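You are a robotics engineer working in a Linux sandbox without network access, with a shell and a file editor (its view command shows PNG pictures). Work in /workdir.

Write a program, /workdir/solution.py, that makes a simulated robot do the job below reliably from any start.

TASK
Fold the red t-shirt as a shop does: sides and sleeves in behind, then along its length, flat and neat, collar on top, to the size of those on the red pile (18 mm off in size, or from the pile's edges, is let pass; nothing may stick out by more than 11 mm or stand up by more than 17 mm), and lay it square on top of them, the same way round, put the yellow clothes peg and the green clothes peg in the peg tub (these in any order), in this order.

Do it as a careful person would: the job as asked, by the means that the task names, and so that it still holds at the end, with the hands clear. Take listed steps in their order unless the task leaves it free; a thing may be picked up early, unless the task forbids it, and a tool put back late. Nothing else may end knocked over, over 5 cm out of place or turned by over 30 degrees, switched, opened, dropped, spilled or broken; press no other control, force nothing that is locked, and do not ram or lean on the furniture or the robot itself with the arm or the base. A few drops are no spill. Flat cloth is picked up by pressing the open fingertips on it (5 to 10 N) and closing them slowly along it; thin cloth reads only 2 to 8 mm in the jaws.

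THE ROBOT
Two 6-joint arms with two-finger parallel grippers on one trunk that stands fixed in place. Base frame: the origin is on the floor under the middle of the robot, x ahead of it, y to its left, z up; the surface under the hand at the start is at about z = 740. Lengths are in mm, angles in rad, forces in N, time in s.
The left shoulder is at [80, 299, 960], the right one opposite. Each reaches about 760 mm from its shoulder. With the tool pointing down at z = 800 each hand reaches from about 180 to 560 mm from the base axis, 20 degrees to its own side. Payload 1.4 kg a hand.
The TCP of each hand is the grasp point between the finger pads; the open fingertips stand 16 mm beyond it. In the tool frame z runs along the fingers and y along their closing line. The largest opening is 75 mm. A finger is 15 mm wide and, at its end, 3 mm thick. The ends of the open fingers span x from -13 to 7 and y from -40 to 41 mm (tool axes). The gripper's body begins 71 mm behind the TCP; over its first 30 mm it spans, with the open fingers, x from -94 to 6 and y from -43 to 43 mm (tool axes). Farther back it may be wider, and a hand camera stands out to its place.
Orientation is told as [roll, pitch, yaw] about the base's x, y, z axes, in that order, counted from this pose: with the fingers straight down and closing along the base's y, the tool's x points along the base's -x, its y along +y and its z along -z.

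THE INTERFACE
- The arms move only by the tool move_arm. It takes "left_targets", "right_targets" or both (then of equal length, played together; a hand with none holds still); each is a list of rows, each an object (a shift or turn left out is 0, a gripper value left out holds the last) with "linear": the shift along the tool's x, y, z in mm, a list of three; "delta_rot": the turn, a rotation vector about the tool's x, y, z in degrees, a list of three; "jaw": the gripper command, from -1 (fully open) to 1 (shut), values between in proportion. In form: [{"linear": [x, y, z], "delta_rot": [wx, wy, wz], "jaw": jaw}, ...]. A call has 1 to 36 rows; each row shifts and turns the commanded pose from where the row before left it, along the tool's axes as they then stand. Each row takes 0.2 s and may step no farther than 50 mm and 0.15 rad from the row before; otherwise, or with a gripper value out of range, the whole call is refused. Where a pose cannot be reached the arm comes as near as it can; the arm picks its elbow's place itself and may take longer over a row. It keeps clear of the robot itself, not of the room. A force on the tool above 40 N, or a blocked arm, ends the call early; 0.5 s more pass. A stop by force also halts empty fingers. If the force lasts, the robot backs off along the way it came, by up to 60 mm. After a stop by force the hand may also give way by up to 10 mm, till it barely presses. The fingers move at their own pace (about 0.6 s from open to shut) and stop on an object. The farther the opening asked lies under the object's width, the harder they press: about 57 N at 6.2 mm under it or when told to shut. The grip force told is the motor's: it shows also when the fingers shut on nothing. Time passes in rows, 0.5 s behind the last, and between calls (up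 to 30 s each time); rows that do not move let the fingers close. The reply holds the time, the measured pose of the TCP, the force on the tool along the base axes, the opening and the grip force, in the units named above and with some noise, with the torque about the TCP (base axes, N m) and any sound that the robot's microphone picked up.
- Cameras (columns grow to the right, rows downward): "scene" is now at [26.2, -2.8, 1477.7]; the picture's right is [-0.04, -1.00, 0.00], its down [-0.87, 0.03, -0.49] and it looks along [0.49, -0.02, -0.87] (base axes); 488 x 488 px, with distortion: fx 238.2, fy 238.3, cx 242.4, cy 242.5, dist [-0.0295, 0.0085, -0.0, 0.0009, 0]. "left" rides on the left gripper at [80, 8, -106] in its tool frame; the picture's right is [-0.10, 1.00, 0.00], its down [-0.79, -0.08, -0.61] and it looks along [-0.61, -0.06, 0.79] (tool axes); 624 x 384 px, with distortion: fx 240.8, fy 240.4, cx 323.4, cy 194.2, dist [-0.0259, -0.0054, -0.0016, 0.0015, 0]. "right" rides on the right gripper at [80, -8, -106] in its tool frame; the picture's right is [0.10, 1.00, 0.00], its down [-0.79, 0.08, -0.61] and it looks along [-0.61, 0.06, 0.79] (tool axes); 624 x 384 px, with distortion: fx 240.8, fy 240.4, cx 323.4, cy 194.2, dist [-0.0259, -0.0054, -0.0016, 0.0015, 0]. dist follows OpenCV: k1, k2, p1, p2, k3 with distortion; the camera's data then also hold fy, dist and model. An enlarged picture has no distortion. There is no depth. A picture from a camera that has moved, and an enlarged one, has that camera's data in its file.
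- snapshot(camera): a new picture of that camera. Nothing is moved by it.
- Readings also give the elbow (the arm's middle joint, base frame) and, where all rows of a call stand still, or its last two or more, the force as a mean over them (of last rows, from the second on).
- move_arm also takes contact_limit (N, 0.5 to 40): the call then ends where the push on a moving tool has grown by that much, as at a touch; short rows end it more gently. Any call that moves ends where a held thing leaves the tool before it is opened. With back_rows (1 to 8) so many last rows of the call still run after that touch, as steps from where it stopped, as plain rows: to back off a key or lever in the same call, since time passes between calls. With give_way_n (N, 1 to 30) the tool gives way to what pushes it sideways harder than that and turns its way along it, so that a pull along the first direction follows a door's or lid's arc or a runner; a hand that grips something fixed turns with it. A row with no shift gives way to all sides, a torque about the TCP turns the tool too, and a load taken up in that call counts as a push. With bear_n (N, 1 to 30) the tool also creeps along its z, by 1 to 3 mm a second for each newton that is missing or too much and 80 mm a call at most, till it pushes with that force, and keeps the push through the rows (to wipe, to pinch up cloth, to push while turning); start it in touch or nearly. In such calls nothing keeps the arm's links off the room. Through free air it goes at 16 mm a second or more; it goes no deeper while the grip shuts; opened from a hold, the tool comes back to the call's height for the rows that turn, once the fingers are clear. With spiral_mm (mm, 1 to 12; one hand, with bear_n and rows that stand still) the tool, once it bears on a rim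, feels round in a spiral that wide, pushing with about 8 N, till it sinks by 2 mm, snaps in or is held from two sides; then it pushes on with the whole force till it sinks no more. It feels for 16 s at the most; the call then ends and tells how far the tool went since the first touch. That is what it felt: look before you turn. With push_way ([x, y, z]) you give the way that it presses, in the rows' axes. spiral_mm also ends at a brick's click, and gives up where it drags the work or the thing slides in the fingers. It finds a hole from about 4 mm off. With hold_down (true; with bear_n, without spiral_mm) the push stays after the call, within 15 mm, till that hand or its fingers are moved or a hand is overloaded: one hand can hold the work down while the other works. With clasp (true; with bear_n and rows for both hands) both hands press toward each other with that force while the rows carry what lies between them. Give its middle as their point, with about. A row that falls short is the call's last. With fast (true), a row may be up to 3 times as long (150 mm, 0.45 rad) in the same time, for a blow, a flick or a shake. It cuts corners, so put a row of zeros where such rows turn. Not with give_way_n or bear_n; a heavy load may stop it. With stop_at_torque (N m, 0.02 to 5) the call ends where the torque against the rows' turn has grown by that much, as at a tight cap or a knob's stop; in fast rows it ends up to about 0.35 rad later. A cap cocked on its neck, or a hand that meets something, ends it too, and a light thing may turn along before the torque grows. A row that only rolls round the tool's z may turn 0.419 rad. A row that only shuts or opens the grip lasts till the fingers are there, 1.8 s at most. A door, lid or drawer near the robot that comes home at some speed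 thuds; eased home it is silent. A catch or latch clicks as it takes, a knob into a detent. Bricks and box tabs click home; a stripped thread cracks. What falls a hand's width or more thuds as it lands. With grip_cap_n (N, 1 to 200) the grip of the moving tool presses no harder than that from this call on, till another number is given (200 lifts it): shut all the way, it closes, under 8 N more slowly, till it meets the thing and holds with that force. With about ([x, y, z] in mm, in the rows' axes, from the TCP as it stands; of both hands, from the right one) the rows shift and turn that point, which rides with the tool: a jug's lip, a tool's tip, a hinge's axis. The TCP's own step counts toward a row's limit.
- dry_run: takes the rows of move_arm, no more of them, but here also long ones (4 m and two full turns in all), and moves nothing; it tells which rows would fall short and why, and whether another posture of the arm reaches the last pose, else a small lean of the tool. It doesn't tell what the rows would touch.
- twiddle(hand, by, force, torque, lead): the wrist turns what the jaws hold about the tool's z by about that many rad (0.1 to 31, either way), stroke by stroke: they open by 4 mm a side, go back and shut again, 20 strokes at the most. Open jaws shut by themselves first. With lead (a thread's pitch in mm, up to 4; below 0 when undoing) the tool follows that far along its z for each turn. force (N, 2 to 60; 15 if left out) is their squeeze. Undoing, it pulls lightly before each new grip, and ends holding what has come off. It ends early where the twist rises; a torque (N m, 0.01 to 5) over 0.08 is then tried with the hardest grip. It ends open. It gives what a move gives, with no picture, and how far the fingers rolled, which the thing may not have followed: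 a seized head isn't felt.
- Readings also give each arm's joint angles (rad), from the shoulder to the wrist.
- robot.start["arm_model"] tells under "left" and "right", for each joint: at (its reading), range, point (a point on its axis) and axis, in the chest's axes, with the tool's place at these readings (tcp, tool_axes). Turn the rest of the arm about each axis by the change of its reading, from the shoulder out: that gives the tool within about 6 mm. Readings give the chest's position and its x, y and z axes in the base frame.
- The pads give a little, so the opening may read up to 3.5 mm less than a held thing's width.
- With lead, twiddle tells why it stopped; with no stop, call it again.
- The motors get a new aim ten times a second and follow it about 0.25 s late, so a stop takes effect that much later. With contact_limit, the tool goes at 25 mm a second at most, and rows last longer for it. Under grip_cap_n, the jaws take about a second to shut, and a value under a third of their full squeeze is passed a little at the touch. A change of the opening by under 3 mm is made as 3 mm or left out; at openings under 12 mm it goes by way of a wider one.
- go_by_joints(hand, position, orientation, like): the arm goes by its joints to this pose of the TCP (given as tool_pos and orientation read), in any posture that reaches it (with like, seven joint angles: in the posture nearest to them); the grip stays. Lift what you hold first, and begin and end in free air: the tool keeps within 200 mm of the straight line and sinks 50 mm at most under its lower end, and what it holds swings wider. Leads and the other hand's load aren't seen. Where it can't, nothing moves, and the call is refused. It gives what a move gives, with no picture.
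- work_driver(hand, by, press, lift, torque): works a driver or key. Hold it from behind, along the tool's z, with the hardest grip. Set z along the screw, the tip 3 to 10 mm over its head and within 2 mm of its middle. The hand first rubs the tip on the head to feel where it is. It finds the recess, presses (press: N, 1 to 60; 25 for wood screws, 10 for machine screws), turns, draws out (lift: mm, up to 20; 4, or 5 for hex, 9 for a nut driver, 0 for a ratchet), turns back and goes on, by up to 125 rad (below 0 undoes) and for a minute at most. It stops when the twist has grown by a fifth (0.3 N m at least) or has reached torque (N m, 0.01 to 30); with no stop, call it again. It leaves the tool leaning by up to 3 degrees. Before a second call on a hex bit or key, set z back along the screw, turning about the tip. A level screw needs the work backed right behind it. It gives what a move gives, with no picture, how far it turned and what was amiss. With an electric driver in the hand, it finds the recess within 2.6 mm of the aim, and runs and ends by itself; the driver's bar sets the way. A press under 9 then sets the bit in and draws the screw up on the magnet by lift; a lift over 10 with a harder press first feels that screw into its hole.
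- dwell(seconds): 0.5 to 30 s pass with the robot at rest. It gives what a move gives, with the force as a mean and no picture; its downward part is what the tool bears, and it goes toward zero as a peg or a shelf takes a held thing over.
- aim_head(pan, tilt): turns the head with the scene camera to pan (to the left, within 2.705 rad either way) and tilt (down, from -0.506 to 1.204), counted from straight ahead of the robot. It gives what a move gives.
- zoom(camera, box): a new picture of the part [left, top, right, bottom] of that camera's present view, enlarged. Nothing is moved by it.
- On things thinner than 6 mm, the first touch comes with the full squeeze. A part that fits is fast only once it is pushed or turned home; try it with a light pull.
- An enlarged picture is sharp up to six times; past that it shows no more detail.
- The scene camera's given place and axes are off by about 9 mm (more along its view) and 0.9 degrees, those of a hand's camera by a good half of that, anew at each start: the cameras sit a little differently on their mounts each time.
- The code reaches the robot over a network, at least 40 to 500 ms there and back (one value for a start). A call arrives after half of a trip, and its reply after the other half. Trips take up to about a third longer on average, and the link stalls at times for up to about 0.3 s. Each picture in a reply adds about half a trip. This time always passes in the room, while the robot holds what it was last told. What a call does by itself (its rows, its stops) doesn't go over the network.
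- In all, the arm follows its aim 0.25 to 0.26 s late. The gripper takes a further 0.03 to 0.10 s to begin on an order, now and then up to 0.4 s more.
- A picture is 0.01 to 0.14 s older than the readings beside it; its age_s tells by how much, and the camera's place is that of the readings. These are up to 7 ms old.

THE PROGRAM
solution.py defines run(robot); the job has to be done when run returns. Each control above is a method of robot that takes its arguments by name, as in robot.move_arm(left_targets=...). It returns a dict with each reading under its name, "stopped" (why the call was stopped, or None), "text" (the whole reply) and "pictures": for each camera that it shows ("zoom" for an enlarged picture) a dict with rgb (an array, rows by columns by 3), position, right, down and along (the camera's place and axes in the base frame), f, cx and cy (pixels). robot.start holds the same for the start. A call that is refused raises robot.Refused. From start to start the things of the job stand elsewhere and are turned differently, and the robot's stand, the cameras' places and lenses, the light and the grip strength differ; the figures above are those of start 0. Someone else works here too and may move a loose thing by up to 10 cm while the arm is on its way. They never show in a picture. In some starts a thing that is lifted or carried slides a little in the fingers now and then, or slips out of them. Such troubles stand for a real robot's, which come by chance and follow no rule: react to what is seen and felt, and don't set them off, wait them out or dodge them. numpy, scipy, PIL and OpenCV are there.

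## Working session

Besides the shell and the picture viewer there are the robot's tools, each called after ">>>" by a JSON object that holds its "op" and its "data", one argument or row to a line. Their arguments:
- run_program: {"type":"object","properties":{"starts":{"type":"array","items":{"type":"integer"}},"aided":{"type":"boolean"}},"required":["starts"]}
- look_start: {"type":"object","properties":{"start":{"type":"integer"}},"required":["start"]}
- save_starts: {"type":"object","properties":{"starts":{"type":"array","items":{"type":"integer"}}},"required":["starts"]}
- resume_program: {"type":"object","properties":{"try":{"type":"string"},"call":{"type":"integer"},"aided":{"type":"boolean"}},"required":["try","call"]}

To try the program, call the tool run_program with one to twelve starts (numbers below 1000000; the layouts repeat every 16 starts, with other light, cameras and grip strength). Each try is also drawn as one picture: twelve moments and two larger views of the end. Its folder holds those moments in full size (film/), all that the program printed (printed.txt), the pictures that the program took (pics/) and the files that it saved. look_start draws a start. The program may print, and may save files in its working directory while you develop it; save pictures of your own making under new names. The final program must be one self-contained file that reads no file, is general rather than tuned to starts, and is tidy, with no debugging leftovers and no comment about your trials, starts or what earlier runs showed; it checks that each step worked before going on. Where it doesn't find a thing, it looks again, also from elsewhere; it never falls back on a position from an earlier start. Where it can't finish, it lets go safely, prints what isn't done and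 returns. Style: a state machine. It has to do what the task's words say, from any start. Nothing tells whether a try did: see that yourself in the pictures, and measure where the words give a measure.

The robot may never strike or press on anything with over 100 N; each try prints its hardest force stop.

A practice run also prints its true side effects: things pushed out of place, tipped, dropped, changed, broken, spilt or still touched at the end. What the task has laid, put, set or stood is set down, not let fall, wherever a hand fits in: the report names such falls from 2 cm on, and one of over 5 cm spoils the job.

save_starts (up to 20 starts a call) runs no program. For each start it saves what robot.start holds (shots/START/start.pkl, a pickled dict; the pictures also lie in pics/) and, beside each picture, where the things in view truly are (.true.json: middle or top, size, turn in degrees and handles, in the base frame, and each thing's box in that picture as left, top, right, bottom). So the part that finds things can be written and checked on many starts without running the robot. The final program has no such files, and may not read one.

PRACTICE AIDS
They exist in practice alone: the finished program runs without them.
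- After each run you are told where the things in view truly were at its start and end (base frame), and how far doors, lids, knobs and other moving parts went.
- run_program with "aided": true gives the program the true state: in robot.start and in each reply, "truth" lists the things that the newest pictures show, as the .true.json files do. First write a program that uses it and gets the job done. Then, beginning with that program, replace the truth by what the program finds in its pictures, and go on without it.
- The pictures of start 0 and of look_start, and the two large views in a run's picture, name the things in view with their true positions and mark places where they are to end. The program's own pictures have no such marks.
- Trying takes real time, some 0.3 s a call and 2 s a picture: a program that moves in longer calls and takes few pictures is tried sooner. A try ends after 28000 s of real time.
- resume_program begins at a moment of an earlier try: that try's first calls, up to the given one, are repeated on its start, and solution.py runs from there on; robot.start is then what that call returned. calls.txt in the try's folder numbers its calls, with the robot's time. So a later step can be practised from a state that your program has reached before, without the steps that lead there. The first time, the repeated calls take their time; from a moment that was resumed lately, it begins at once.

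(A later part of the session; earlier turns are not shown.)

View /tmp/a.png

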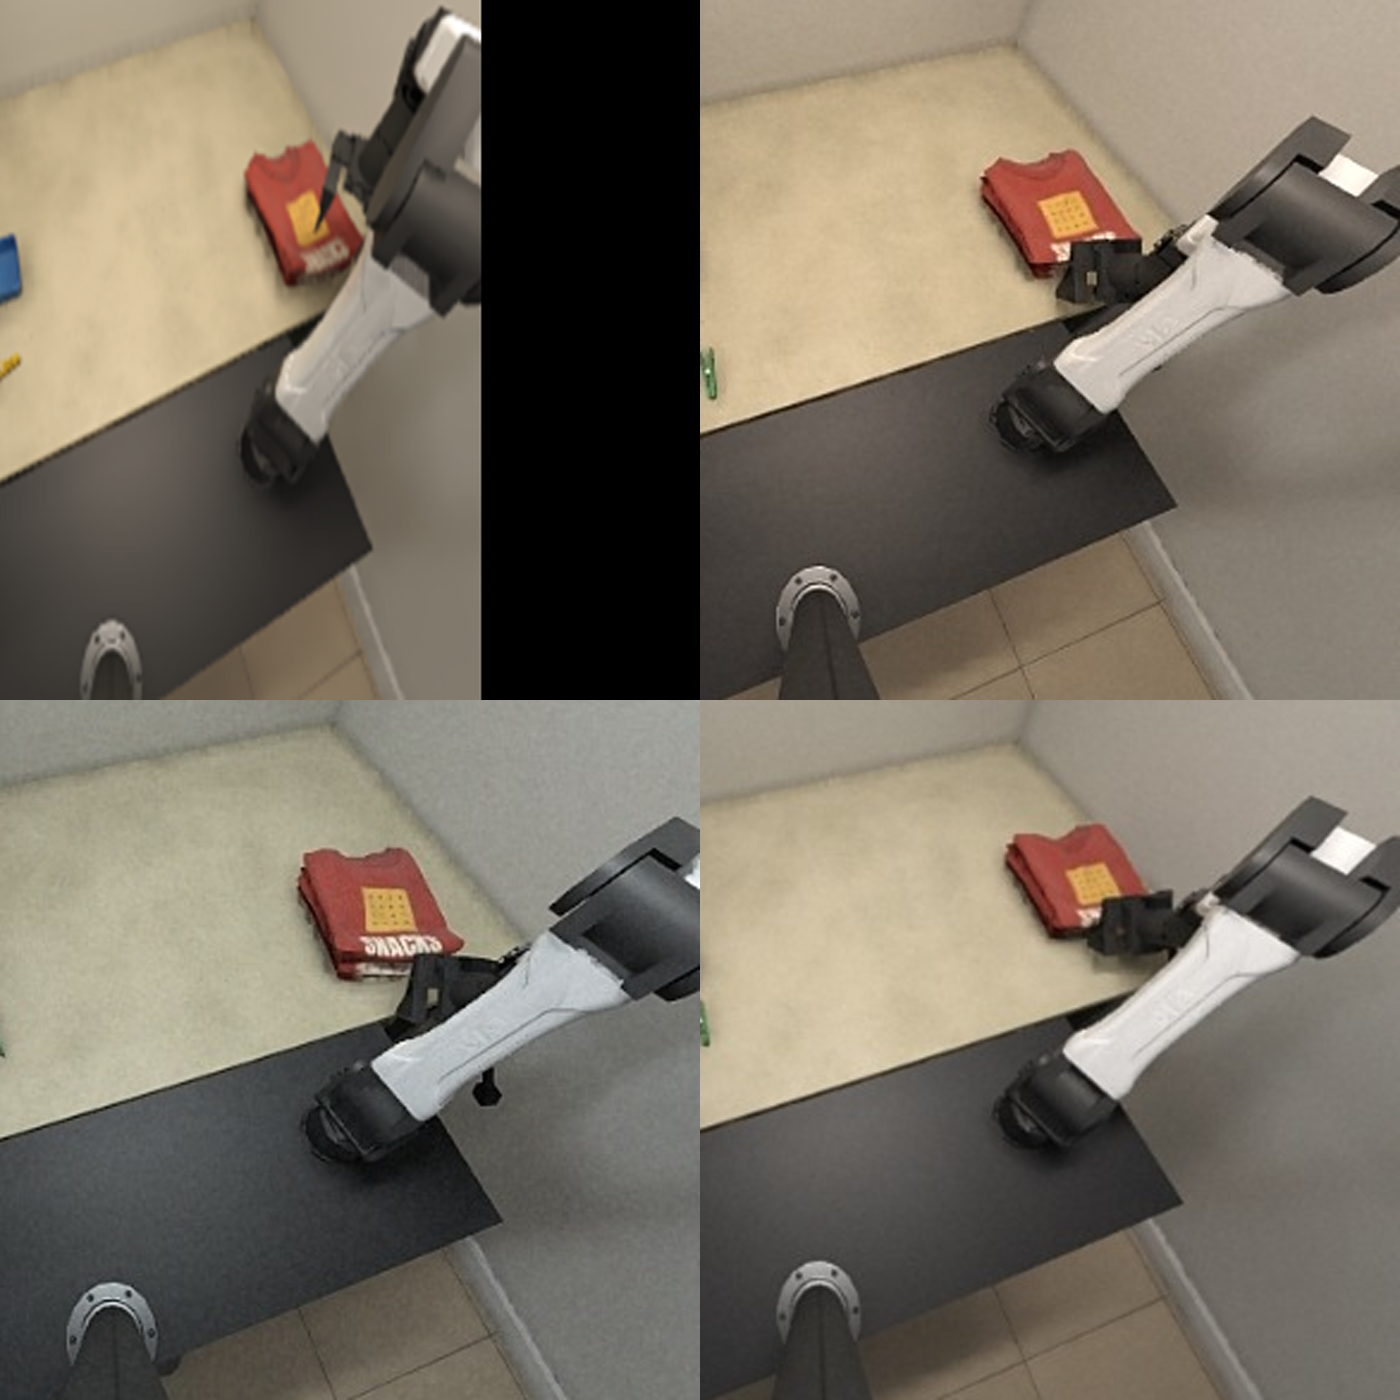

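```bash
cd /workdir; sed -n 218,232p runs/036_start99/calls.txt | cut -c1-300; sed -n '/===== return_pile/,/===== put_pegs/p' runs/036_start99/log.txt | cut -c1-200 | sed -n 12,24p;  sed -n '/===== return_pile/,/===== put_pegs/p' runs/036_start98/log.txt | cut -c1-200 | sed -n 12,20p; sed -n 188,254p dev/f1_core.py; sed -n 310,470p dev/f1_core.py
```

```text
218 313.7 s dry_run
219 319.5 s move_arm
220 319.8 s zoom
221 320.2 s dry_run
222 323.5 s move_arm
223 323.8 s dry_run
224 326.2 s move_arm
225 326.6 s dry_run
226 329.2 s move_arm
227 329.4 s dry_run
228 331.9 s move_arm
229 332.2 s dry_run
230 335.6 s move_arm
231 335.9 s zoom
232 336.4 s dry_run
load share 0.95
seen v13_pile scene [ 367.7 -643.3] -5.6 ERR [-0.2 -2.8] -2.8 [([358.0, -641.0], -93.0), ([355.0, -650.0], -95.0)]
home off [-45.1   5.8] -7.177819001165216
  #222 t=323.5 move_arm 12  r:w75.0 F[-0.4, 1.0, -1.6]  
  #224 t=326.2 move_arm 8  r:w75.0 F[-1.9, 0.2, 1.9]  
shove -0.7 [ 367.7 -643.3] quarter 0 ahead 45 45 slant -0.07 offset -20
right at [ 208.8 -642.7  750.5] err [-1.6  5.3 -1.6] w 75.0 tool z [ 64.9  -5.2 -75.9]
  #226 t=329.2 move_arm 9  r:w74.5 F[-18.2, 8.3, 19.7]  
shoved [-65.1  18.1   2.4] [-18.2   8.3  19.7] [ 7.4 11.8 -8.8]
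  #228 t=331.9 move_arm 8  r:w75.0 F[-1.2, 2.0, -0.5]  
  #230 t=335.6 move_arm 13  l:w29.6 F[1.1, 0.2, 0.1] r:w75.0 F[0.0, -0.2, 0.1]  
  #231 t=335.6 zoom  {'camera': 'scene', 'box': [292, 164, 433, 304]}   
load share 0.96
load share 0.91
seen v13_pile scene [ 365.5 -674.2] -14.1 ERR [-1.4 -9.6] -2.8 [([376.0, -655.0], -100.0), ([371.0, -670.0], -101.0)]
home off [-82.   17.5] -12.833235659269302
  #222 t=300.4 move_arm 11  r:w75.0 F[0.4, 0.3, -0.9]  
  #224 t=302.9 move_arm 8  r:w74.7 F[-2.3, 3.6, 5.4]  
shove -0.7 [ 365.5 -674.2] quarter 0 ahead 83 83 slant -0.1 offset -16
right at [ 204.7 -642.9  752.3] err [-5.4  8.7  0.2] w 74.7 tool z [ 63.  -14.5 -76.3]
  #226 t=304.4 move_arm 11  r:w75.0 F[1.3, -0.4, -0.4] stopped in row 4 (right hand): the force on the tool passed its limit at 40 N (the readings are from after the stop); the commanded pose is now t
TROUBLE return_pile stopped in row 4 (right hand): the force on the tool passed its limit at 40 N (the readings are from after the stop); the commanded pose is now the measured one
        self.eye = self.tool.T @ (picture["position"] - self.tcp)
        self.eye_axes = self.tool.T @ camera_axes(picture)
        self.opening = OPEN
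        self.read(start)
        self.rest()

    def read(self, reply):
        self.joints = np.array(reply[self.side + "_joint angles"])[JOINTS]
        self.width = reply[self.side + "_width"]
        self.force = np.array(reply[self.side + "_wrist_force"])

    def rest(self):
        """Takes the arm's present readings for what it was last told."""
        self.aim, self.command = self.joints, self.chain(self.joints)[:2]

    def chain(self, q):
        """TCP, tool axes, joint points and joint axes of the rigid arm."""
        spin, shift = np.eye(3), np.zeros(3)
        points, axes = np.empty((6, 3)), np.empty((6, 3))
        for j, angle in enumerate(q - self.zero):
            points[j], axes[j] = spin @ self.points[j] + shift, spin @ self.axes[j]
            spin = spin @ (np.eye(3) + np.sin(angle) * self.skews[j][0] + (1 - np.cos(angle)) * self.skews[j][1])
            shift = points[j] - spin @ self.points[j]
        return spin @ self.tcp + shift, spin @ self.tool, points, axes

    def unchain(self, point, tools):
        """Elbow-up joint angles of the rigid arm that put the fingertips at a point, for each of some attitudes."""
        x, z, sign = tools[..., 0], tools[..., 2], self.axes[0, 2]
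        wrist = point - HAND_BENT * x - HAND * z - at(self.base, self.points[1, 2])
        facing = np.arctan2(wrist[:, 1], wrist[:, 0])
        out = np.c_[np.cos(facing), np.sin(facing), np.zeros(len(x))]
        tilt = np.arctan2(dot(z, out), -z[:, 2])
        level = -np.cos(tilt)[:, None] * out - np.sin(tilt)[:, None] * UP
        far, high = dot(wrist, out) - SHOULDER_OUT - WRIST * np.sin(tilt), wrist[:, 2] + WRIST * np.cos(tilt)
        elbow = np.arccos(np.clip((far ** 2 + high ** 2 - UPPER_ARM ** 2 - FOREARM ** 2)
                                  / (2 * UPPER_ARM * FOREARM), -1, 1))
        shoulder = np.arctan2(far, high) - np.arctan2(FOREARM * np.sin(elbow), UPPER_ARM + FOREARM * np.cos(elbow))
        return np.c_[sign * facing, shoulder, elbow + FOREARM_BENT, np.pi - tilt - shoulder - elbow - FOREARM_BENT,
                     np.pi / 2 - sign * np.arcsin(dot(z, cross(UP, out))),
                     sign * np.arctan2(dot(x, cross(z, level)), dot(x, level))]

    def weight(self, q):
        """Torque of the arm's own weight about the shoulder, elbow and wrist, in N m."""
        tcp, tool, points, axes = self.chain(q)
        centres = np.array([(points[1] + points[2]) / 2, (points[2] + points[3]) / 2, points[3], points[4],
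                            tcp + tool @ [-35, 0, -100]])
        masses = np.array([1.2, 1.0, 0.45, 0.4, 0.8]) * 9.81e-3
        return np.array([masses[j - 1:] @ cross(centres[j - 1:] - points[j], -UP) @ axes[j] for j in (1, 2, 3)])

    def bend(self, q):
        """True joint angles less the read ones."""
        return self.offset + np.radians(np.r_[0, self.flex * self.weight(q), 0, 0])

    def friction(self, q):
        """How far a turning joint trails its command."""
        return FRICTION + SHOULDER_FRICTION * abs(self.weight(q)[0])

    def give(self, q, force):
        """How far the soft joints must be commanded beyond q for the fingertips to press with a force."""
        tcp, tool, points, axes = self.chain(q)
        return cross(axes, tcp + tool @ TIP - points) @ force / 1000 / STIFFNESS

    def clears_plate(self, q):
        """Whether the hand's camera and body, commanded to q, stay off the robot's base plate."""
        tcp, tool = self.chain(q)[:2]
        return bool((off_plate(tcp + HAND_PARTS[:, :3] @ tool.T) > HAND_PARTS[:, 3]).all())


    def reach(self, pose, yield_by=0.0):
        q = self.solve(pose, yield_by)
        if q is None:
            raise Barred(f"the {self.side} hand cannot reach {np.round(pose[0])}")
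        return q


def clearance(balls, others):
    return float((np.linalg.norm(balls[:, None, :3] - others[:, :3], axis=2) - balls[:, 3:] - others[:, 3]).min())


class Body:
    """Moves the arms along true poses, making up for the joints' friction."""

    def __init__(self, robot):
        self.robot = robot
        self.arms = {side: Arm(side, robot.start) for side in SIDES}

    def take(self, reply):
        for arm in self.arms.values():
            arm.read(reply)
        return reply

    def wait(self, seconds):
        return self.take(self.robot.dwell(seconds=seconds))

    def send(self, tracks, widths=None, **options):
        """Commands joint tracks of equal length as rows, with an opening for each row if given."""
        poses = {s: [self.arms[s].command] + [self.arms[s].chain(q)[:2] for q in tracks[s]] for s in tracks}
        rows, reached = {s: [] for s in tracks}, {s: [] for s in tracks}
        for i in range(len(next(iter(tracks.values())))):
            strides = [stride(poses[s][i], poses[s][i + 1]) for s in tracks]
            parts = int(max(max(length / 49, angle / 0.147) for length, angle in strides)) + 1
            for s in tracks:
                before = poses[s][i]
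                for k in range(1, parts + 1):
                    after = blend(poses[s][i], poses[s][i + 1], k / parts)
                    row = step_row(before, after)
                    if widths and s in widths:
                        row["jaw"] = jaw(widths[s][i])
                    rows[s].append(row)
                    reached[s].append(after)
                    before = after
        total = len(next(iter(rows.values())))
        for first in range(0, total, 36):
            targets = {s + "_targets": rows[s][first:first + 36] for s in tracks}
            verdict = self.robot.dry_run(**targets)["text"]
            if "fall short" in verdict:
                if not first:
                    raise Barred(verdict)
                for s in tracks:
                    self.arms[s].aim = self.arms[s].joints
                raise Trouble(verdict)
            reply = self.take(self.robot.move_arm(**targets, **options))
            for s in tracks:
                self.arms[s].command = reached[s][min(first + 36, total) - 1]
                if widths and s in widths:
                    self.arms[s].opening = widths[s][-1]
            if reply["stopped"] or "out of reach" in reply["text"]:
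                for s in tracks:
                    self.arms[s].rest()
                raise Trouble(reply["stopped"] or "a hand could not go all the way")
        return reply

    def run(self, tracks, widths=None, settle=True, **options):
        """Runs joint tracks, each joint commanded ahead by its friction for as long as it turns."""
        commands = {}
        for side, track in tracks.items():
            arm = self.arms[side]
            steps = np.diff([arm.joints] + list(track), axis=0)
            commands[side] = [q + arm.friction(q) * np.clip(step / 0.003, -1, 1) for q, step in zip(track, steps)]
            commands[side] += [commands[side][-1], track[-1]] if settle else [track[-1]]
        reply = self.send(commands, {s: list(w) + [w[-1]] * 2 for s, w in (widths or {}).items()}, **options)
        for side, track in tracks.items():
            self.arms[side].aim = track[-1]
        return reply

    def follow(self, paths, widths=None, yield_by=1.8, **options):
        """Takes the fingertips through poses, one a row. Where a pose is out of reach, the attitude gives."""
        tracks = {s: [self.arms[s].reach(pose, yield_by) for pose in paths[s]] for s in paths}
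        return self.run(tracks, widths, **options)

    def glide(self, goals, step=25.0, widths=None, **options):
        """Straight lines to poses."""
        starts = {side: self.arms[side].goal() for side in goals}
        strides = [stride(starts[side], goals[side]) for side in goals]
        count = int(max(max(length / step, angle / 0.09) for length, angle in strides)) + 1
        paths = {s: [blend(starts[s], goals[s], (i + 1) / count) for i in range(count)] for s in goals}
        return self.follow(paths, {s: [w] * count for s, w in (widths or {}).items()}, **options)

    def travel(self, goals, widths=None, **options):
        """Goes through free air by the joints, arching where the hand would dip on the way."""
        ends, count = {}, 1
        for side, goal in goals.items():
            arm = self.arms[side]
            ends[side] = arm.reach(goal, 1.0)
            length, angle = stride(arm.goal(), goal)
            count = max(count, int(max(length / 38, angle / 0.11, np.abs(ends[side] - arm.aim).max() / 0.12)) + 1)
        tracks = {}
        for side, goal in goals.items():
            arm, tracks[side] = self.arms[side], []
            floor = min(arm.goal()[0][2], goal[0][2])
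            for i in range(1, count + 1):
                q = arm.aim + (ends[side] - arm.aim) * i / count
                point, tool = arm.pose(q)
                raised = arm.solve((at(point, floor), tool), 1.0) if point[2] < floor - 3 else None
                tracks[side].append(q if raised is None else raised)
        return self.run(tracks, {s: [w] * count for s, w in (widths or {}).items()}, **options)

    def grip(self, sides, opening, **options):
        """Sets the opening of some hands and leaves the arms as they are."""
        for side in sides:
            self.arms[side].opening = opening
        return self.take(self.robot.move_arm(**{s + "_targets": [{"jaw": jaw(opening)}] for s in sides}, **options))


def step_row(before, after):
    return {"linear": (before[1].T @ (after[0] - before[0])).tolist(),
            "delta_rot": np.degrees(turn_vector(before[1].T @ after[1])).tolist()}


def jaw(width):
    return float(np.clip(1 - 2 * width / OPEN, -1, 1))


# ---------------------------------------------------------------- cameras

def camera_axes(picture):
    return Rotation.from_matrix(np.array([picture["right"], picture["down"], picture["along"]]).T).as_matrix()


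class View:
    """A picture with the true place and axes of its camera."""

    def __init__(self, picture, place, axes):
        self.rgb, self.place, self.axes = picture["rgb"], place, axes
        self.focus = np.array([picture["f"], picture.get("fy", picture["f"])], float)
        self.centre = np.array([picture["cx"], picture["cy"]], float)
        self.lens = np.array(picture.get("dist", np.zeros(5)), float)

    def project(self, points):
        local = (np.asarray(points, float) - self.place) @ self.axes
        depth = np.maximum(local[..., 2], 1e-3)
        x, y = local[..., 0] / depth, local[..., 1] / depth
        k1, k2, p1, p2, k3 = self.lens
        r = np.minimum(x * x + y * y, 3.0)
        gain = 1 + r * (k1 + r * (k2 + r * k3))
        bent = np.stack([x * gain + 2 * p1 * x * y + p2 * (r + 2 * x * x),
                         y * gain + p1 * (r + 2 * y * y) + 2 * p2 * x * y], -1)
        return bent * self.focus + self.centre

    def sights(self, pixels):
        """Lines of sight in the camera's own axes."""
        flat = ((np.asarray(pixels, float).reshape(-1, 2) - self.centre) / self.focus)[:, None]
        flat = cv2.undistortPointsIter(flat, np.eye(3), self.lens, None, None, (3, 20, 1e-7))[:, 0]
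        return np.c_[flat, np.ones(len(flat))]

    def onto(self, pixels, z):
        rays = self.sights(pixels) @ self.axes.T
        return self.place[:2] + rays[:, :2] * ((z - self.place[2]) / np.minimum(rays[:, 2], -1e-3))[:, None]
```

```bash
cd /workdir; for s in 100 85 86 92 93 96 99 98 88 79 97 91; do echo "== $s"; grep -E "^REL|^home off|^shove|^TOP" runs/036_start$s/log.txt | cut -c1-220 | head -12;  grep -E "^seen v.._pile" runs/036_start$s/log.txt | head -5 | cut -c1-200; done; cat dev/o_dry.py
```

```text
== 100
TOP laid 818.0
REL laid centre [-9, 9, 795] corners [[109, -65, 810], [109, 105, 801], [-109, 107, 799], [-114, -92, 807]] own [[74, 38, 783], [99, -23, 793], [33, 40, 809], [38, -49, 804]]
home off [-10. 373.] 6.307428496931235
shove 0.4 [ 365.5 -356.5] quarter -1 ahead 373 283 slant -0.03 offset 8
shoved [-0.1 -4.9  2.8] [ 0.4 -0.5 -1.1] [-1.  -0.9 -0.9]
home off [ 7.  95.1] -2.5510099845187573
shove -0.7 [ 369.  -634.9] quarter -1 ahead 95 95 slant -0.05 offset -2
shoved [ 2.2 -8.8  9.4] [1.  1.3 2.6] [-2.1 -0.9 -1.2]
home off [ -5.4 -13.9] -3.942309382332931
shove barred
TOP end 818.0
REL end centre [-9, 3, 795] corners [[107, 102, 801], [-110, 100, 798], [-114, -98, 806], [109, -70, 809]] own [[74, 33, 784], [100, -28, 793], [32, 35, 809], [39, -55, 804]]
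seen v02_pile scene [ 357.7 -729.3] -2.6 ERR [-0.3 -0.5] 0.6 [([370.0, -723.0], -92.0), ([367.0, -733.0], -95.0)]
seen v07_pile scene [ 357.4 -729.5] -2.8 ERR [-0.5 -0.8] 0.4 [([370.0, -723.0], -92.0), ([367.0, -733.0], -95.0)]
seen v08_pile scene [ 346.6 -361.4] 2.6 ERR [-0.  0.] -0.2 [([351.0, -356.0], -86.0), ([352.0, -366.0], -89.0)]
seen v09_pile scene [ 365.5 -356.5] 3.5 ERR [-0.2  0.4] -0.3 [([370.0, -351.0], -85.0), ([372.0, -360.0], -88.0)]
seen v12_pile scene [ 369.  -634.9] -5.3 ERR [0.  0.1] -1.1 [([379.0, -629.0], -93.0), ([378.0, -638.0], -95.0)]
== 85
TOP laid 819.0
REL laid centre [-5, -1, 795] corners [[111, -100, 792], [107, 103, 799], [-105, 93, 809], [-111, -90, 794]] own [[114, 48, 796], [102, -32, 792], [59, 0, 797], [32, -44, 809]]
home off [-229.8  261. ] 22.590668258319322
shove 0.4 [ 348.7 -361.5] quarter -1 ahead 301 301 slant 0.55 offset -37
shoved [ 5.3 -4.9  1.7] [ 0.1  0.3 -0.7] [-0.9 -1.9 -0. ]
home off [-8.5 -1.7] 0.0
TOP end 818.0
REL end centre [-5, -8, 795] corners [[108, 93, 799], [-102, 88, 807], [-113, -95, 793], [110, -110, 794]] own [[115, 38, 796], [102, -41, 792], [58, -8, 796], [31, -53, 808]]
seen v02_pile scene [ 472.1 -686.6] -20.6 ERR [-0.3  1.5] -0.6 [([457.0, -684.0], -110.0), ([452.0, -689.0], -113.0)]
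seen v12_pile scene [ 471.9 -686.7] -20.6 ERR [-0.5  1.3] -0.5 [([457.0, -684.0], -110.0), ([452.0, -689.0], -113.0)]
seen v13_pile scene [ 348.7 -361.5] 2.0 ERR [0.5 1.4] 0.0 [([333.0, -359.0], -88.0), ([334.0, -371.0], -91.0)]
seen v16_pile scene None  [([313.0, -592.0], -132.0), ([309.0, -594.0], -133.0)]
seen v17_pile hand None  [([313.0, -592.0], -132.0), ([309.0, -594.0], -133.0)]
== 86
TOP laid 822.0
REL laid centre [-9, 0, 794] corners [[68, -111, 796], [135, 69, 788], [-105, 110, 811], [-112, -97, 804]] own [[124, 29, 787], [112, -43, 795], [52, 4, 789], [15, -38, 799]]
home off [-74.1 346.2] 2.132563569615285
shove 0.4 [ 346.  -325.5] quarter -1 ahead 348 348 slant 0.19 offset -19
shoved [ 1.1 -5.1  2.9] [-0.1  1.7 -0.3] [-1.1 -0.7 -0.7]
home off [-64.8  -1.3] -8.373017962806252
shove 0.4 [ 361.4 -672.7] quarter 0 ahead 64 64 slant 0.09 offset -40
shoved [5.7 3.3 0.5] [ 0.6 -1.2 -0.2] [-0.  -0.3  0.9]
home off [  2.6 -11.9] -1.631370211755934
shove barred
TOP end 822.0
REL end centre [-10, -10, 794] corners [[137, 55, 788], [-102, 102, 811], [-116, -105, 804], [64, -124, 796]] own [[125, 13, 789], [109, -58, 795], [52, -9, 789], [13, -49, 799]]
seen v02_pile scene [ 426.1 -670.4] 1.2 ERR [-2.1 -1.7] 0.2 [([436.0, -666.0], -89.0), ([434.0, -674.0], -91.0)]
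seen v07_pile scene [ 426.1 -670.3] 1.0 ERR [-2.1 -1.6] 0.1 [([436.0, -666.0], -89.0), ([434.0, -674.0], -91.0)]
seen v08_pile scene [ 346.  -325.5] 3.1 ERR [-2.5  0.3] -0.8 [([356.0, -323.0], -86.0), ([357.0, -337.0], -89.0)]
seen v11_pile scene [ 361.4 -672.7] -7.4 ERR [ -3.9 -10.5] -2.3 [([374.0, -660.0], -95.0), ([371.0, -671.0], -95.0)]
seen v12_pile scene [ 428.9 -682.2] -0.6 ERR [-3.4 -9.4] -1.6 [([440.0, -670.0], -89.0), ([440.0, -676.0], -89.0)]
== 92
TOP laid 821.0
REL laid centre [-8, 3, 795] corners [[104, -91, 802], [108, 98, 790], [-108, 106, 800], [-113, -85, 811]] own [[99, 25, 790], [110, -41, 786], [46, 11, 793], [36, -43, 811]]
home off [-298.3  226.8] 12.914670416803196
shove barred
home off [-298.3  226.8] 12.914670416803196
shove barred
seen v02_pile scene [ 607.5 -600.1] -10.4 ERR [-0.1 -0.4] 0.1 [([593.0, -609.0], -102.0), ([589.0, -622.0], -104.0)]
seen v09_pile scene [ 607.5 -600.1] -10.4 ERR [-0.2 -0.4] 0.0 [([593.0, -609.0], -102.0), ([589.0, -622.0], -104.0)]
seen v10_pile scene [ 355.3 -322.9] 2.5 ERR [-0.   1.3] -0.0 [([348.0, -327.0], -89.0), ([346.0, -335.0], -91.0)]
== 93
TOP laid 828.0
REL laid centre [-2, 6, 798] corners [[115, -88, 793], [122, 97, 790], [-93, 108, 801], [-101, -82, 819]] own [[105, 41, 788], [113, -34, 786], [48, 0, 805], [57, -24, 812]]
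home off [-85.2 275.1] 12.240254105851953
shove 0.4 [ 351.9 -318.5] quarter -1 ahead 283 283 slant 0.2 offset -8
shoved [ 2.9 -5.2  3.5] [-1.1  0.8  0.6] [-0.7 -0.9 -0.6]
home off [-49.8  -2.3] -8.527547365623613
shove -0.7 [ 340.1 -597.9] quarter 0 ahead 50 50 slant 0.12 offset -43
home off [-49.8  -2.3] -8.527547365623613
shove -0.7 [ 340.1 -597.9] quarter 0 ahead 50 50 slant 0.12 offset -43
seen v02_pile scene [ 389.6 -603.9] -9.7 ERR [ 0.  -0.5] 0.4 [([397.0, -600.0], -100.0), ([393.0, -614.0], -102.0)]
seen v09_pile scene [ 389.6 -604. ] -9.7 ERR [ 0.  -0.6] 0.4 [([397.0, -600.0], -100.0), ([393.0, -614.0], -102.0)]
seen v10_pile scene [ 351.9 -318.5] 2.6 ERR [-0.3  0.8] -0.3 [([359.0, -316.0], -87.0), ([360.0, -325.0], -90.0)]
seen v13_pile scene [ 340.1 -597.9] -18.2 ERR [  3.1 -10.1] -3.1 [([347.0, -584.0], -105.0), ([344.0, -594.0], -106.0)]
== 96
TOP laid 815.0
REL laid centre [-10, 0, 794] corners [[114, -84, 801], [92, 113, 786], [-120, 91, 804], [-109, -107, 800]] own [[92, 40, 785], [99, -19, 789], [62, -24, 795], [28, -50, 805]]
home off [ -5.9 214.1] 6.924371185394057
shove 0.4 [ 353.8 -325. ] quarter -1 ahead 214 214 slant -0.03 offset 13
shoved [-0.3 -3.  -0.9] [1.  0.8 0.1] [-0.6 -0.1 -0.5]
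home off [-4.2  7.6] -6.0901499116425475
TOP end 814.0
REL end centre [-9, -4, 794] corners [[96, 107, 787], [-116, 90, 803], [-112, -108, 799], [111, -92, 801]] own [[94, 31, 785], [99, -26, 789], [61, -31, 795], [27, -56, 805]]
seen v02_pile scene [ 349.2 -539.1] -2.9 ERR [-0.6 -0.1] 0.2 [([363.0, -525.0], -91.0), ([360.0, -534.0], -93.0)]
seen v08_pile scene [ 349.1 -539.2] -2.8 ERR [-0.7 -0.2] 0.2 [([363.0, -525.0], -91.0), ([360.0, -534.0], -93.0)]
seen v09_pile scene [ 353.8 -325. ] 4.1 ERR [-0.5  1. ] 0.1 [([360.0, -312.0], -84.0), ([362.0, -317.0], -86.0)]
seen v12_pile scene [ 345.3 -531.4] -8.9 ERR [-0.5 -3.6] -1.9 [([359.0, -514.0], -95.0), ([357.0, -526.0], -97.0)]
== 99
TOP laid 819.0
REL laid centre [-10, 7, 794] corners [[109, -87, 804], [96, 119, 785], [-107, 108, 805], [-110, -93, 802]] own [[104, 48, 794], [99, -23, 788], [52, -10, 799], [27, -22, 801]]
home off [-51.2 325.5] 2.2546568417218893
shove 0.4 [ 353.  -323.9] quarter -1 ahead 326 326 slant 0.14 offset -13
shoved [ 4.5 -6.5  3.6] [ 0.2  0.4 -0.9] [-1.1 -1.2 -0.9]
home off [-45.1   5.8] -7.177819001165216
shove -0.7 [ 367.7 -643.3] quarter 0 ahead 45 45 slant -0.07 offset -20
shoved [-65.1  18.1   2.4] [-18.2   8.3  19.7] [ 7.4 11.8 -8.8]
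home off [-45.3   5.7] -7.233512280211398
shove -0.7 [ 367.5 -643.5] quarter 0 ahead 46 46 slant -0.06 offset -21
shoved [-63.6  15.8   3.7] [-17.8   7.1  19.3] [ 7.2 11.5 -8.6]
home off [-45.5   5.5] -7.296469294879057
seen v02_pile scene [ 412.9 -648. ] 1.5 ERR [-0.2 -1.6] 0.3 [([403.0, -647.0], -89.0), ([401.0, -655.0], -91.0)]
seen v09_pile scene [ 413.  -647.9] 1.6 ERR [-0.1 -1.5] 0.3 [([403.0, -647.0], -89.0), ([401.0, -655.0], -91.0)]
seen v10_pile scene [ 353.  -323.9] 3.8 ERR [0.2 0.7] -0.4 [([344.0, -325.0], -86.0), ([345.0, -331.0], -89.0)]
seen v13_pile scene [ 367.7 -643.3] -5.6 ERR [-0.2 -2.8] -2.8 [([358.0, -641.0], -93.0), ([355.0, -650.0], -95.0)]
seen v14_pile scene [ 367.5 -643.5] -5.7 ERR [-0.4 -3. ] -2.9 [([358.0, -641.0], -93.0), ([355.0, -650.0], -95.0)]
== 98
TOP laid 818.0
REL laid centre [-9, 0, 795] corners [[105, -77, 802], [95, 106, 804], [-117, 98, 806], [-113, -99, 797]] own [[90, 39, 787], [110, -37, 788], [46, -24, 790], [33, -47, 811]]
home off [-104.7  374.5] 6.0319598313119505
shove 0.4 [ 350.7 -316.8] quarter -1 ahead 379 365 slant 0.22 offset -19
shoved [ 2.1 -4.   3.4] [-2.1  0.4 -0.1] [-0.8 -1.3 -0.5]
home off [-82.   17.5] -12.833235659269302
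shove -0.7 [ 365.5 -674.2] quarter 0 ahead 83 83 slant -0.1 offset -16
home off [-82.   17.5] -12.833235659269302
shove -0.7 [ 365.5 -674.2] quarter 0 ahead 83 83 slant -0.1 offset -16
seen v02_pile scene [ 447.  -693.4] -1.3 ERR [-0.2 -1.6] 0.0 [([455.0, -680.0], -90.0), ([453.0, -689.0], -93.0)]
seen v09_pile scene [ 447.  -693.5] -1.3 ERR [-0.1 -1.7] 0.0 [([455.0, -680.0], -90.0), ([453.0, -689.0], -93.0)]
seen v10_pile scene [ 350.7 -316.8] 4.8 ERR [0.1 0.7] 0.1 [([350.0, -308.0], -84.0), ([353.0, -319.0], -87.0)]
seen v13_pile scene [ 365.5 -674.2] -14.1 ERR [-1.4 -9.6] -2.8 [([376.0, -655.0], -100.0), ([371.0, -670.0], -101.0)]
== 88
TOP laid 819.0
REL laid centre [-7, 2, 795] corners [[111, -99, 795], [105, 103, 782], [-103, 104, 808], [-116, -100, 802]] own [[83, 26, 789], [91, -8, 796], [38, 31, 803], [34, -34, 797]]
home off [-3.1 93.3] 1.8035752858833725
shove 0.4 [ 350.1 -329.7] quarter -1 ahead 93 93 slant 0.02 offset 4
shoved [-5.9 -2.7 -3.1] [ 0.1  0.6 -0.7] [-0.8  0.6 -0.4]
home off [-6.4  9.4] -4.68390487001219
shove 0.4 [ 349.2 -413.7] quarter -1 ahead 9 9 slant 0.55 offset -72
shoved [-0.1 -3.6 -0.7] [ 1.   0.5 -1.5] [-1.2 -0.3  0. ]
home off [-6.2  8.6] -4.772532267619957
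shove 0.4 [ 349.3 -414.5] quarter -1 ahead 8 8 slant 0.55 offset -72
shoved [-0.8 -4.3  0.2] [-0.6 -0.3  0.3] [-1.4 -0.6  0.1]
home off [-6.   7.9] -4.71865128472834
seen v02_pile scene [ 355.7 -422.9] 1.5 ERR [-0.5  0.2] -0.2 [([361.0, -420.0], -88.0), ([359.0, -427.0], -91.0)]
seen v08_pile scene [ 355.8 -422.9] 1.6 ERR [-0.4  0.2] -0.2 [([361.0, -420.0], -88.0), ([359.0, -427.0], -91.0)]
seen v09_pile scene [ 350.1 -329.7] 3.4 ERR [-0.6  0.4] -0.4 [([355.0, -327.0], -86.0), ([356.0, -348.0], -89.0)]
seen v12_pile scene [ 349.2 -413.7] -3.1 ERR [-1.  -2.7] -0.8 [([355.0, -408.0], -92.0), ([355.0, -418.0], -93.0)]
seen v13_pile scene [ 349.3 -414.5] -3.2 ERR [-0.8 -2.5] -0.9 [([355.0, -409.0], -92.0), ([355.0, -419.0], -93.0)]
== 79
TOP laid 818.0
REL laid centre [-3, 9, 795] corners [[124, -72, 803], [103, 119, 791], [-104, 114, 809], [-105, -92, 797]] own [[110, 60, 791], [104, -8, 788], [45, 11, 795], [44, -22, 803]]
home off [-19.7 172.1] -1.006593303457666
shove 0.4 [ 346.  -326.7] quarter -1 ahead 172 172 slant 0.12 offset -15
shoved [-2.5 -3.5 -0.1] [-0.2  1.2 -0.7] [-0.5  0.  -0.6]
home off [-21.5   5.1] -5.377436723310968
shove barred
TOP end 818.0
REL end centre [-2, 6, 795] corners [[126, -75, 803], [102, 117, 792], [-105, 109, 809], [-104, -96, 796]] own [[110, 59, 791], [104, -11, 788], [46, 8, 795], [45, -25, 803]]
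seen v02_pile scene [ 376.8 -497.1] 3.7 ERR [ 0.6 -1.1] -0.3 [([383.0, -491.0], -86.0), ([384.0, -497.0], -89.0)]
seen v08_pile scene [ 376.9 -497.1] 3.7 ERR [ 0.7 -1.2] -0.2 [([383.0, -491.0], -86.0), ([384.0, -497.0], -89.0)]
seen v09_pile scene [ 346.  -326.7] 2.7 ERR [-0.2  0.3] -0.3 [([353.0, -322.0], -87.0), ([356.0, -347.0], -90.0)]
seen v12_pile scene [ 355.1 -493.5] -1.6 ERR [ 1.1 -4.4] 0.4 [([361.0, -484.0], -92.0), ([363.0, -492.0], -92.0)]
== 97
TOP laid 820.0
REL laid centre [-12, -3, 794] corners [[99, -103, 791], [121, 85, 791], [-107, 95, 811], [-124, -87, 809]] own [[119, 42, 792], [102, -37, 792], [35, 19, 789], [10, -59, 803]]
home off [ 14.9 262.6] -2.4749160642680916
shove 0.4 [ 347.9 -319.9] quarter -1 ahead 263 263 slant -0.03 offset 1
shoved [-2.4 -5.3  0.9] [ 0.5  0.8 -0.1] [-0.9 -0.5 -0.7]
home off [6.8 1.3] -4.667396332876902
TOP end 820.0
REL end centre [-12, -11, 794] corners [[98, -113, 787], [121, 77, 791], [-106, 89, 811], [-119, -99, 806]] own [[120, 34, 792], [101, -47, 791], [35, 11, 789], [9, -66, 803]]
seen v02_pile scene [ 360.3 -582.4] 5.9 ERR [-0.  -0.9] 0.1 [([358.0, -585.0], -85.0), ([360.0, -590.0], -88.0)]
seen v08_pile scene [ 360.4 -582.7] 6.0 ERR [-0.  -1.3] 0.1 [([358.0, -585.0], -85.0), ([360.0, -590.0], -88.0)]
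seen v09_pile scene [ 347.9 -319.9] 3.5 ERR [0.6 0.6] -0.4 [([349.0, -324.0], -87.0), ([349.0, -334.0], -90.0)]
seen v12_pile scene [ 367.  -580.7] 1.3 ERR [ 0.6 -7.4] -0.6 [([364.0, -577.0], -89.0), ([363.0, -585.0], -90.0)]
== 91
TOP laid 819.0
REL laid centre [-8, 1, 795] corners [[105, -96, 797], [110, 100, 781], [-105, 113, 802], [-118, -83, 803]] own [[96, 12, 786], [90, -18, 794], [54, -5, 804], [27, -52, 812]]
home off [-92.9 353.2] -4.242932698517879
shove 0.4 [ 349.9 -315.8] quarter -1 ahead 349 291 slant 0.3 offset -36
shoved [ 5.6 -2.5  3.4] [ 2.1  0.6 -0.7] [-0.8 -1.6 -0.5]
home off [-99.3  62.9] -10.564640324894913
home off [-99.3  62.9] -10.564640324894913
shove -0.7 [ 381.  -604.4] quarter 0 ahead 105 105 slant -0.51 offset 34
seen v02_pile scene [ 487.6 -653.9] 7.4 ERR [ 0.1 -0.5] 0.0 [([483.0, -656.0], -83.0), ([486.0, -659.0], -86.0)]
seen v09_pile scene [ 487.5 -654. ] 7.4 ERR [ 0.1 -0.6] -0.0 [([483.0, -656.0], -83.0), ([486.0, -659.0], -86.0)]
seen v10_pile scene [ 349.9 -315.8] 3.2 ERR [0.  0.6] -0.3 [([348.0, -318.0], -87.0), ([348.0, -325.0], -89.0)]
seen v13_pile scene [ 381.  -604.4] -3.2 ERR [ 0.2 -7.2] -1.6 [([377.0, -599.0], -92.0), ([373.0, -608.0], -93.0)]

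# cloth-free: drags
def rel(job):
    R = job.body.robot
    job.eyes.scene()
    a, b = (true_frame(job, R.piles[k], 90) for k in (True, False))
    return np.r_[a.origin, b.origin - a.origin]
MODE = [None]
def hook(body, pressed, pose, knots):
    job = JOB[0]; arm = job.right; mode = MODE[0]; MODE[0] = None
    if mode is None: return
    log('HOOK', mode, rel(job))
    way = np.r_[unit(knots[1, :2] - knots[0, :2]), 0, 0]
    if mode == 'steps':
        for d in (6, 12, 18, 24, 30, 36):
            body.run({'right': [pressed(pose(knots[0] + (d - k) * way)) for k in (3, 0)]}, settle=False)
            log('HOOK step', d, rel(job), 'hand', arm.pose()[0], arm.force)
        knots[0] += 36 * way
    if mode == 'dwell':
        body.wait(2.0)
    if mode == 'back':
        for d in (-12, -24, 0):
            body.run({'right': [pressed(pose(knots[0] + d * way))] * 2}, settle=False)
            log('HOOK step', d, rel(job), 'hand', arm.pose()[0], arm.force)
def test_drags(job):
    R = job.body.robot; home = job.home
    outline = Outline([job.shirt.world(SHIRT)]).points
    d = max([d for d in range(0, 200, 5) if room(Frame(home.origin + [0, d], home.angle), PILE, outline) > 12] + [0]); log('room', d)
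    if d < 45: return
    MODE[0] = ['steps', 'dwell', 'back'][int(abs(R.start['pictures']['scene']['position'][0]) * 10) % 3]
    log('MODE', MODE[0], 'layout', job.lay)
    s0 = rel(job)
    for force in (9, 9):
        for goal in (Frame(home.origin + [0, d], home.angle), home):
            slide(job.body, job.pile, goal, PILE_TOP, force); job.see_pile(goal.origin); s1 = rel(job); e = goal.relate(job.pile)
            log('DRAG', force, 'd', d, 'slip', (s1 - s0)[2:], 'off', e.origin, round(np.degrees(e.angle), 1)); s0 = s1
def survey(job):
    job.see_pile(job.shirt.world([170, -400])); job.home = job.pile
def setup(job):
    Job.test_drags = test_drags; Job.survey = survey
    STATES.update(survey=(2, 'test_drags', None), test_drags=(1, None, None))
```

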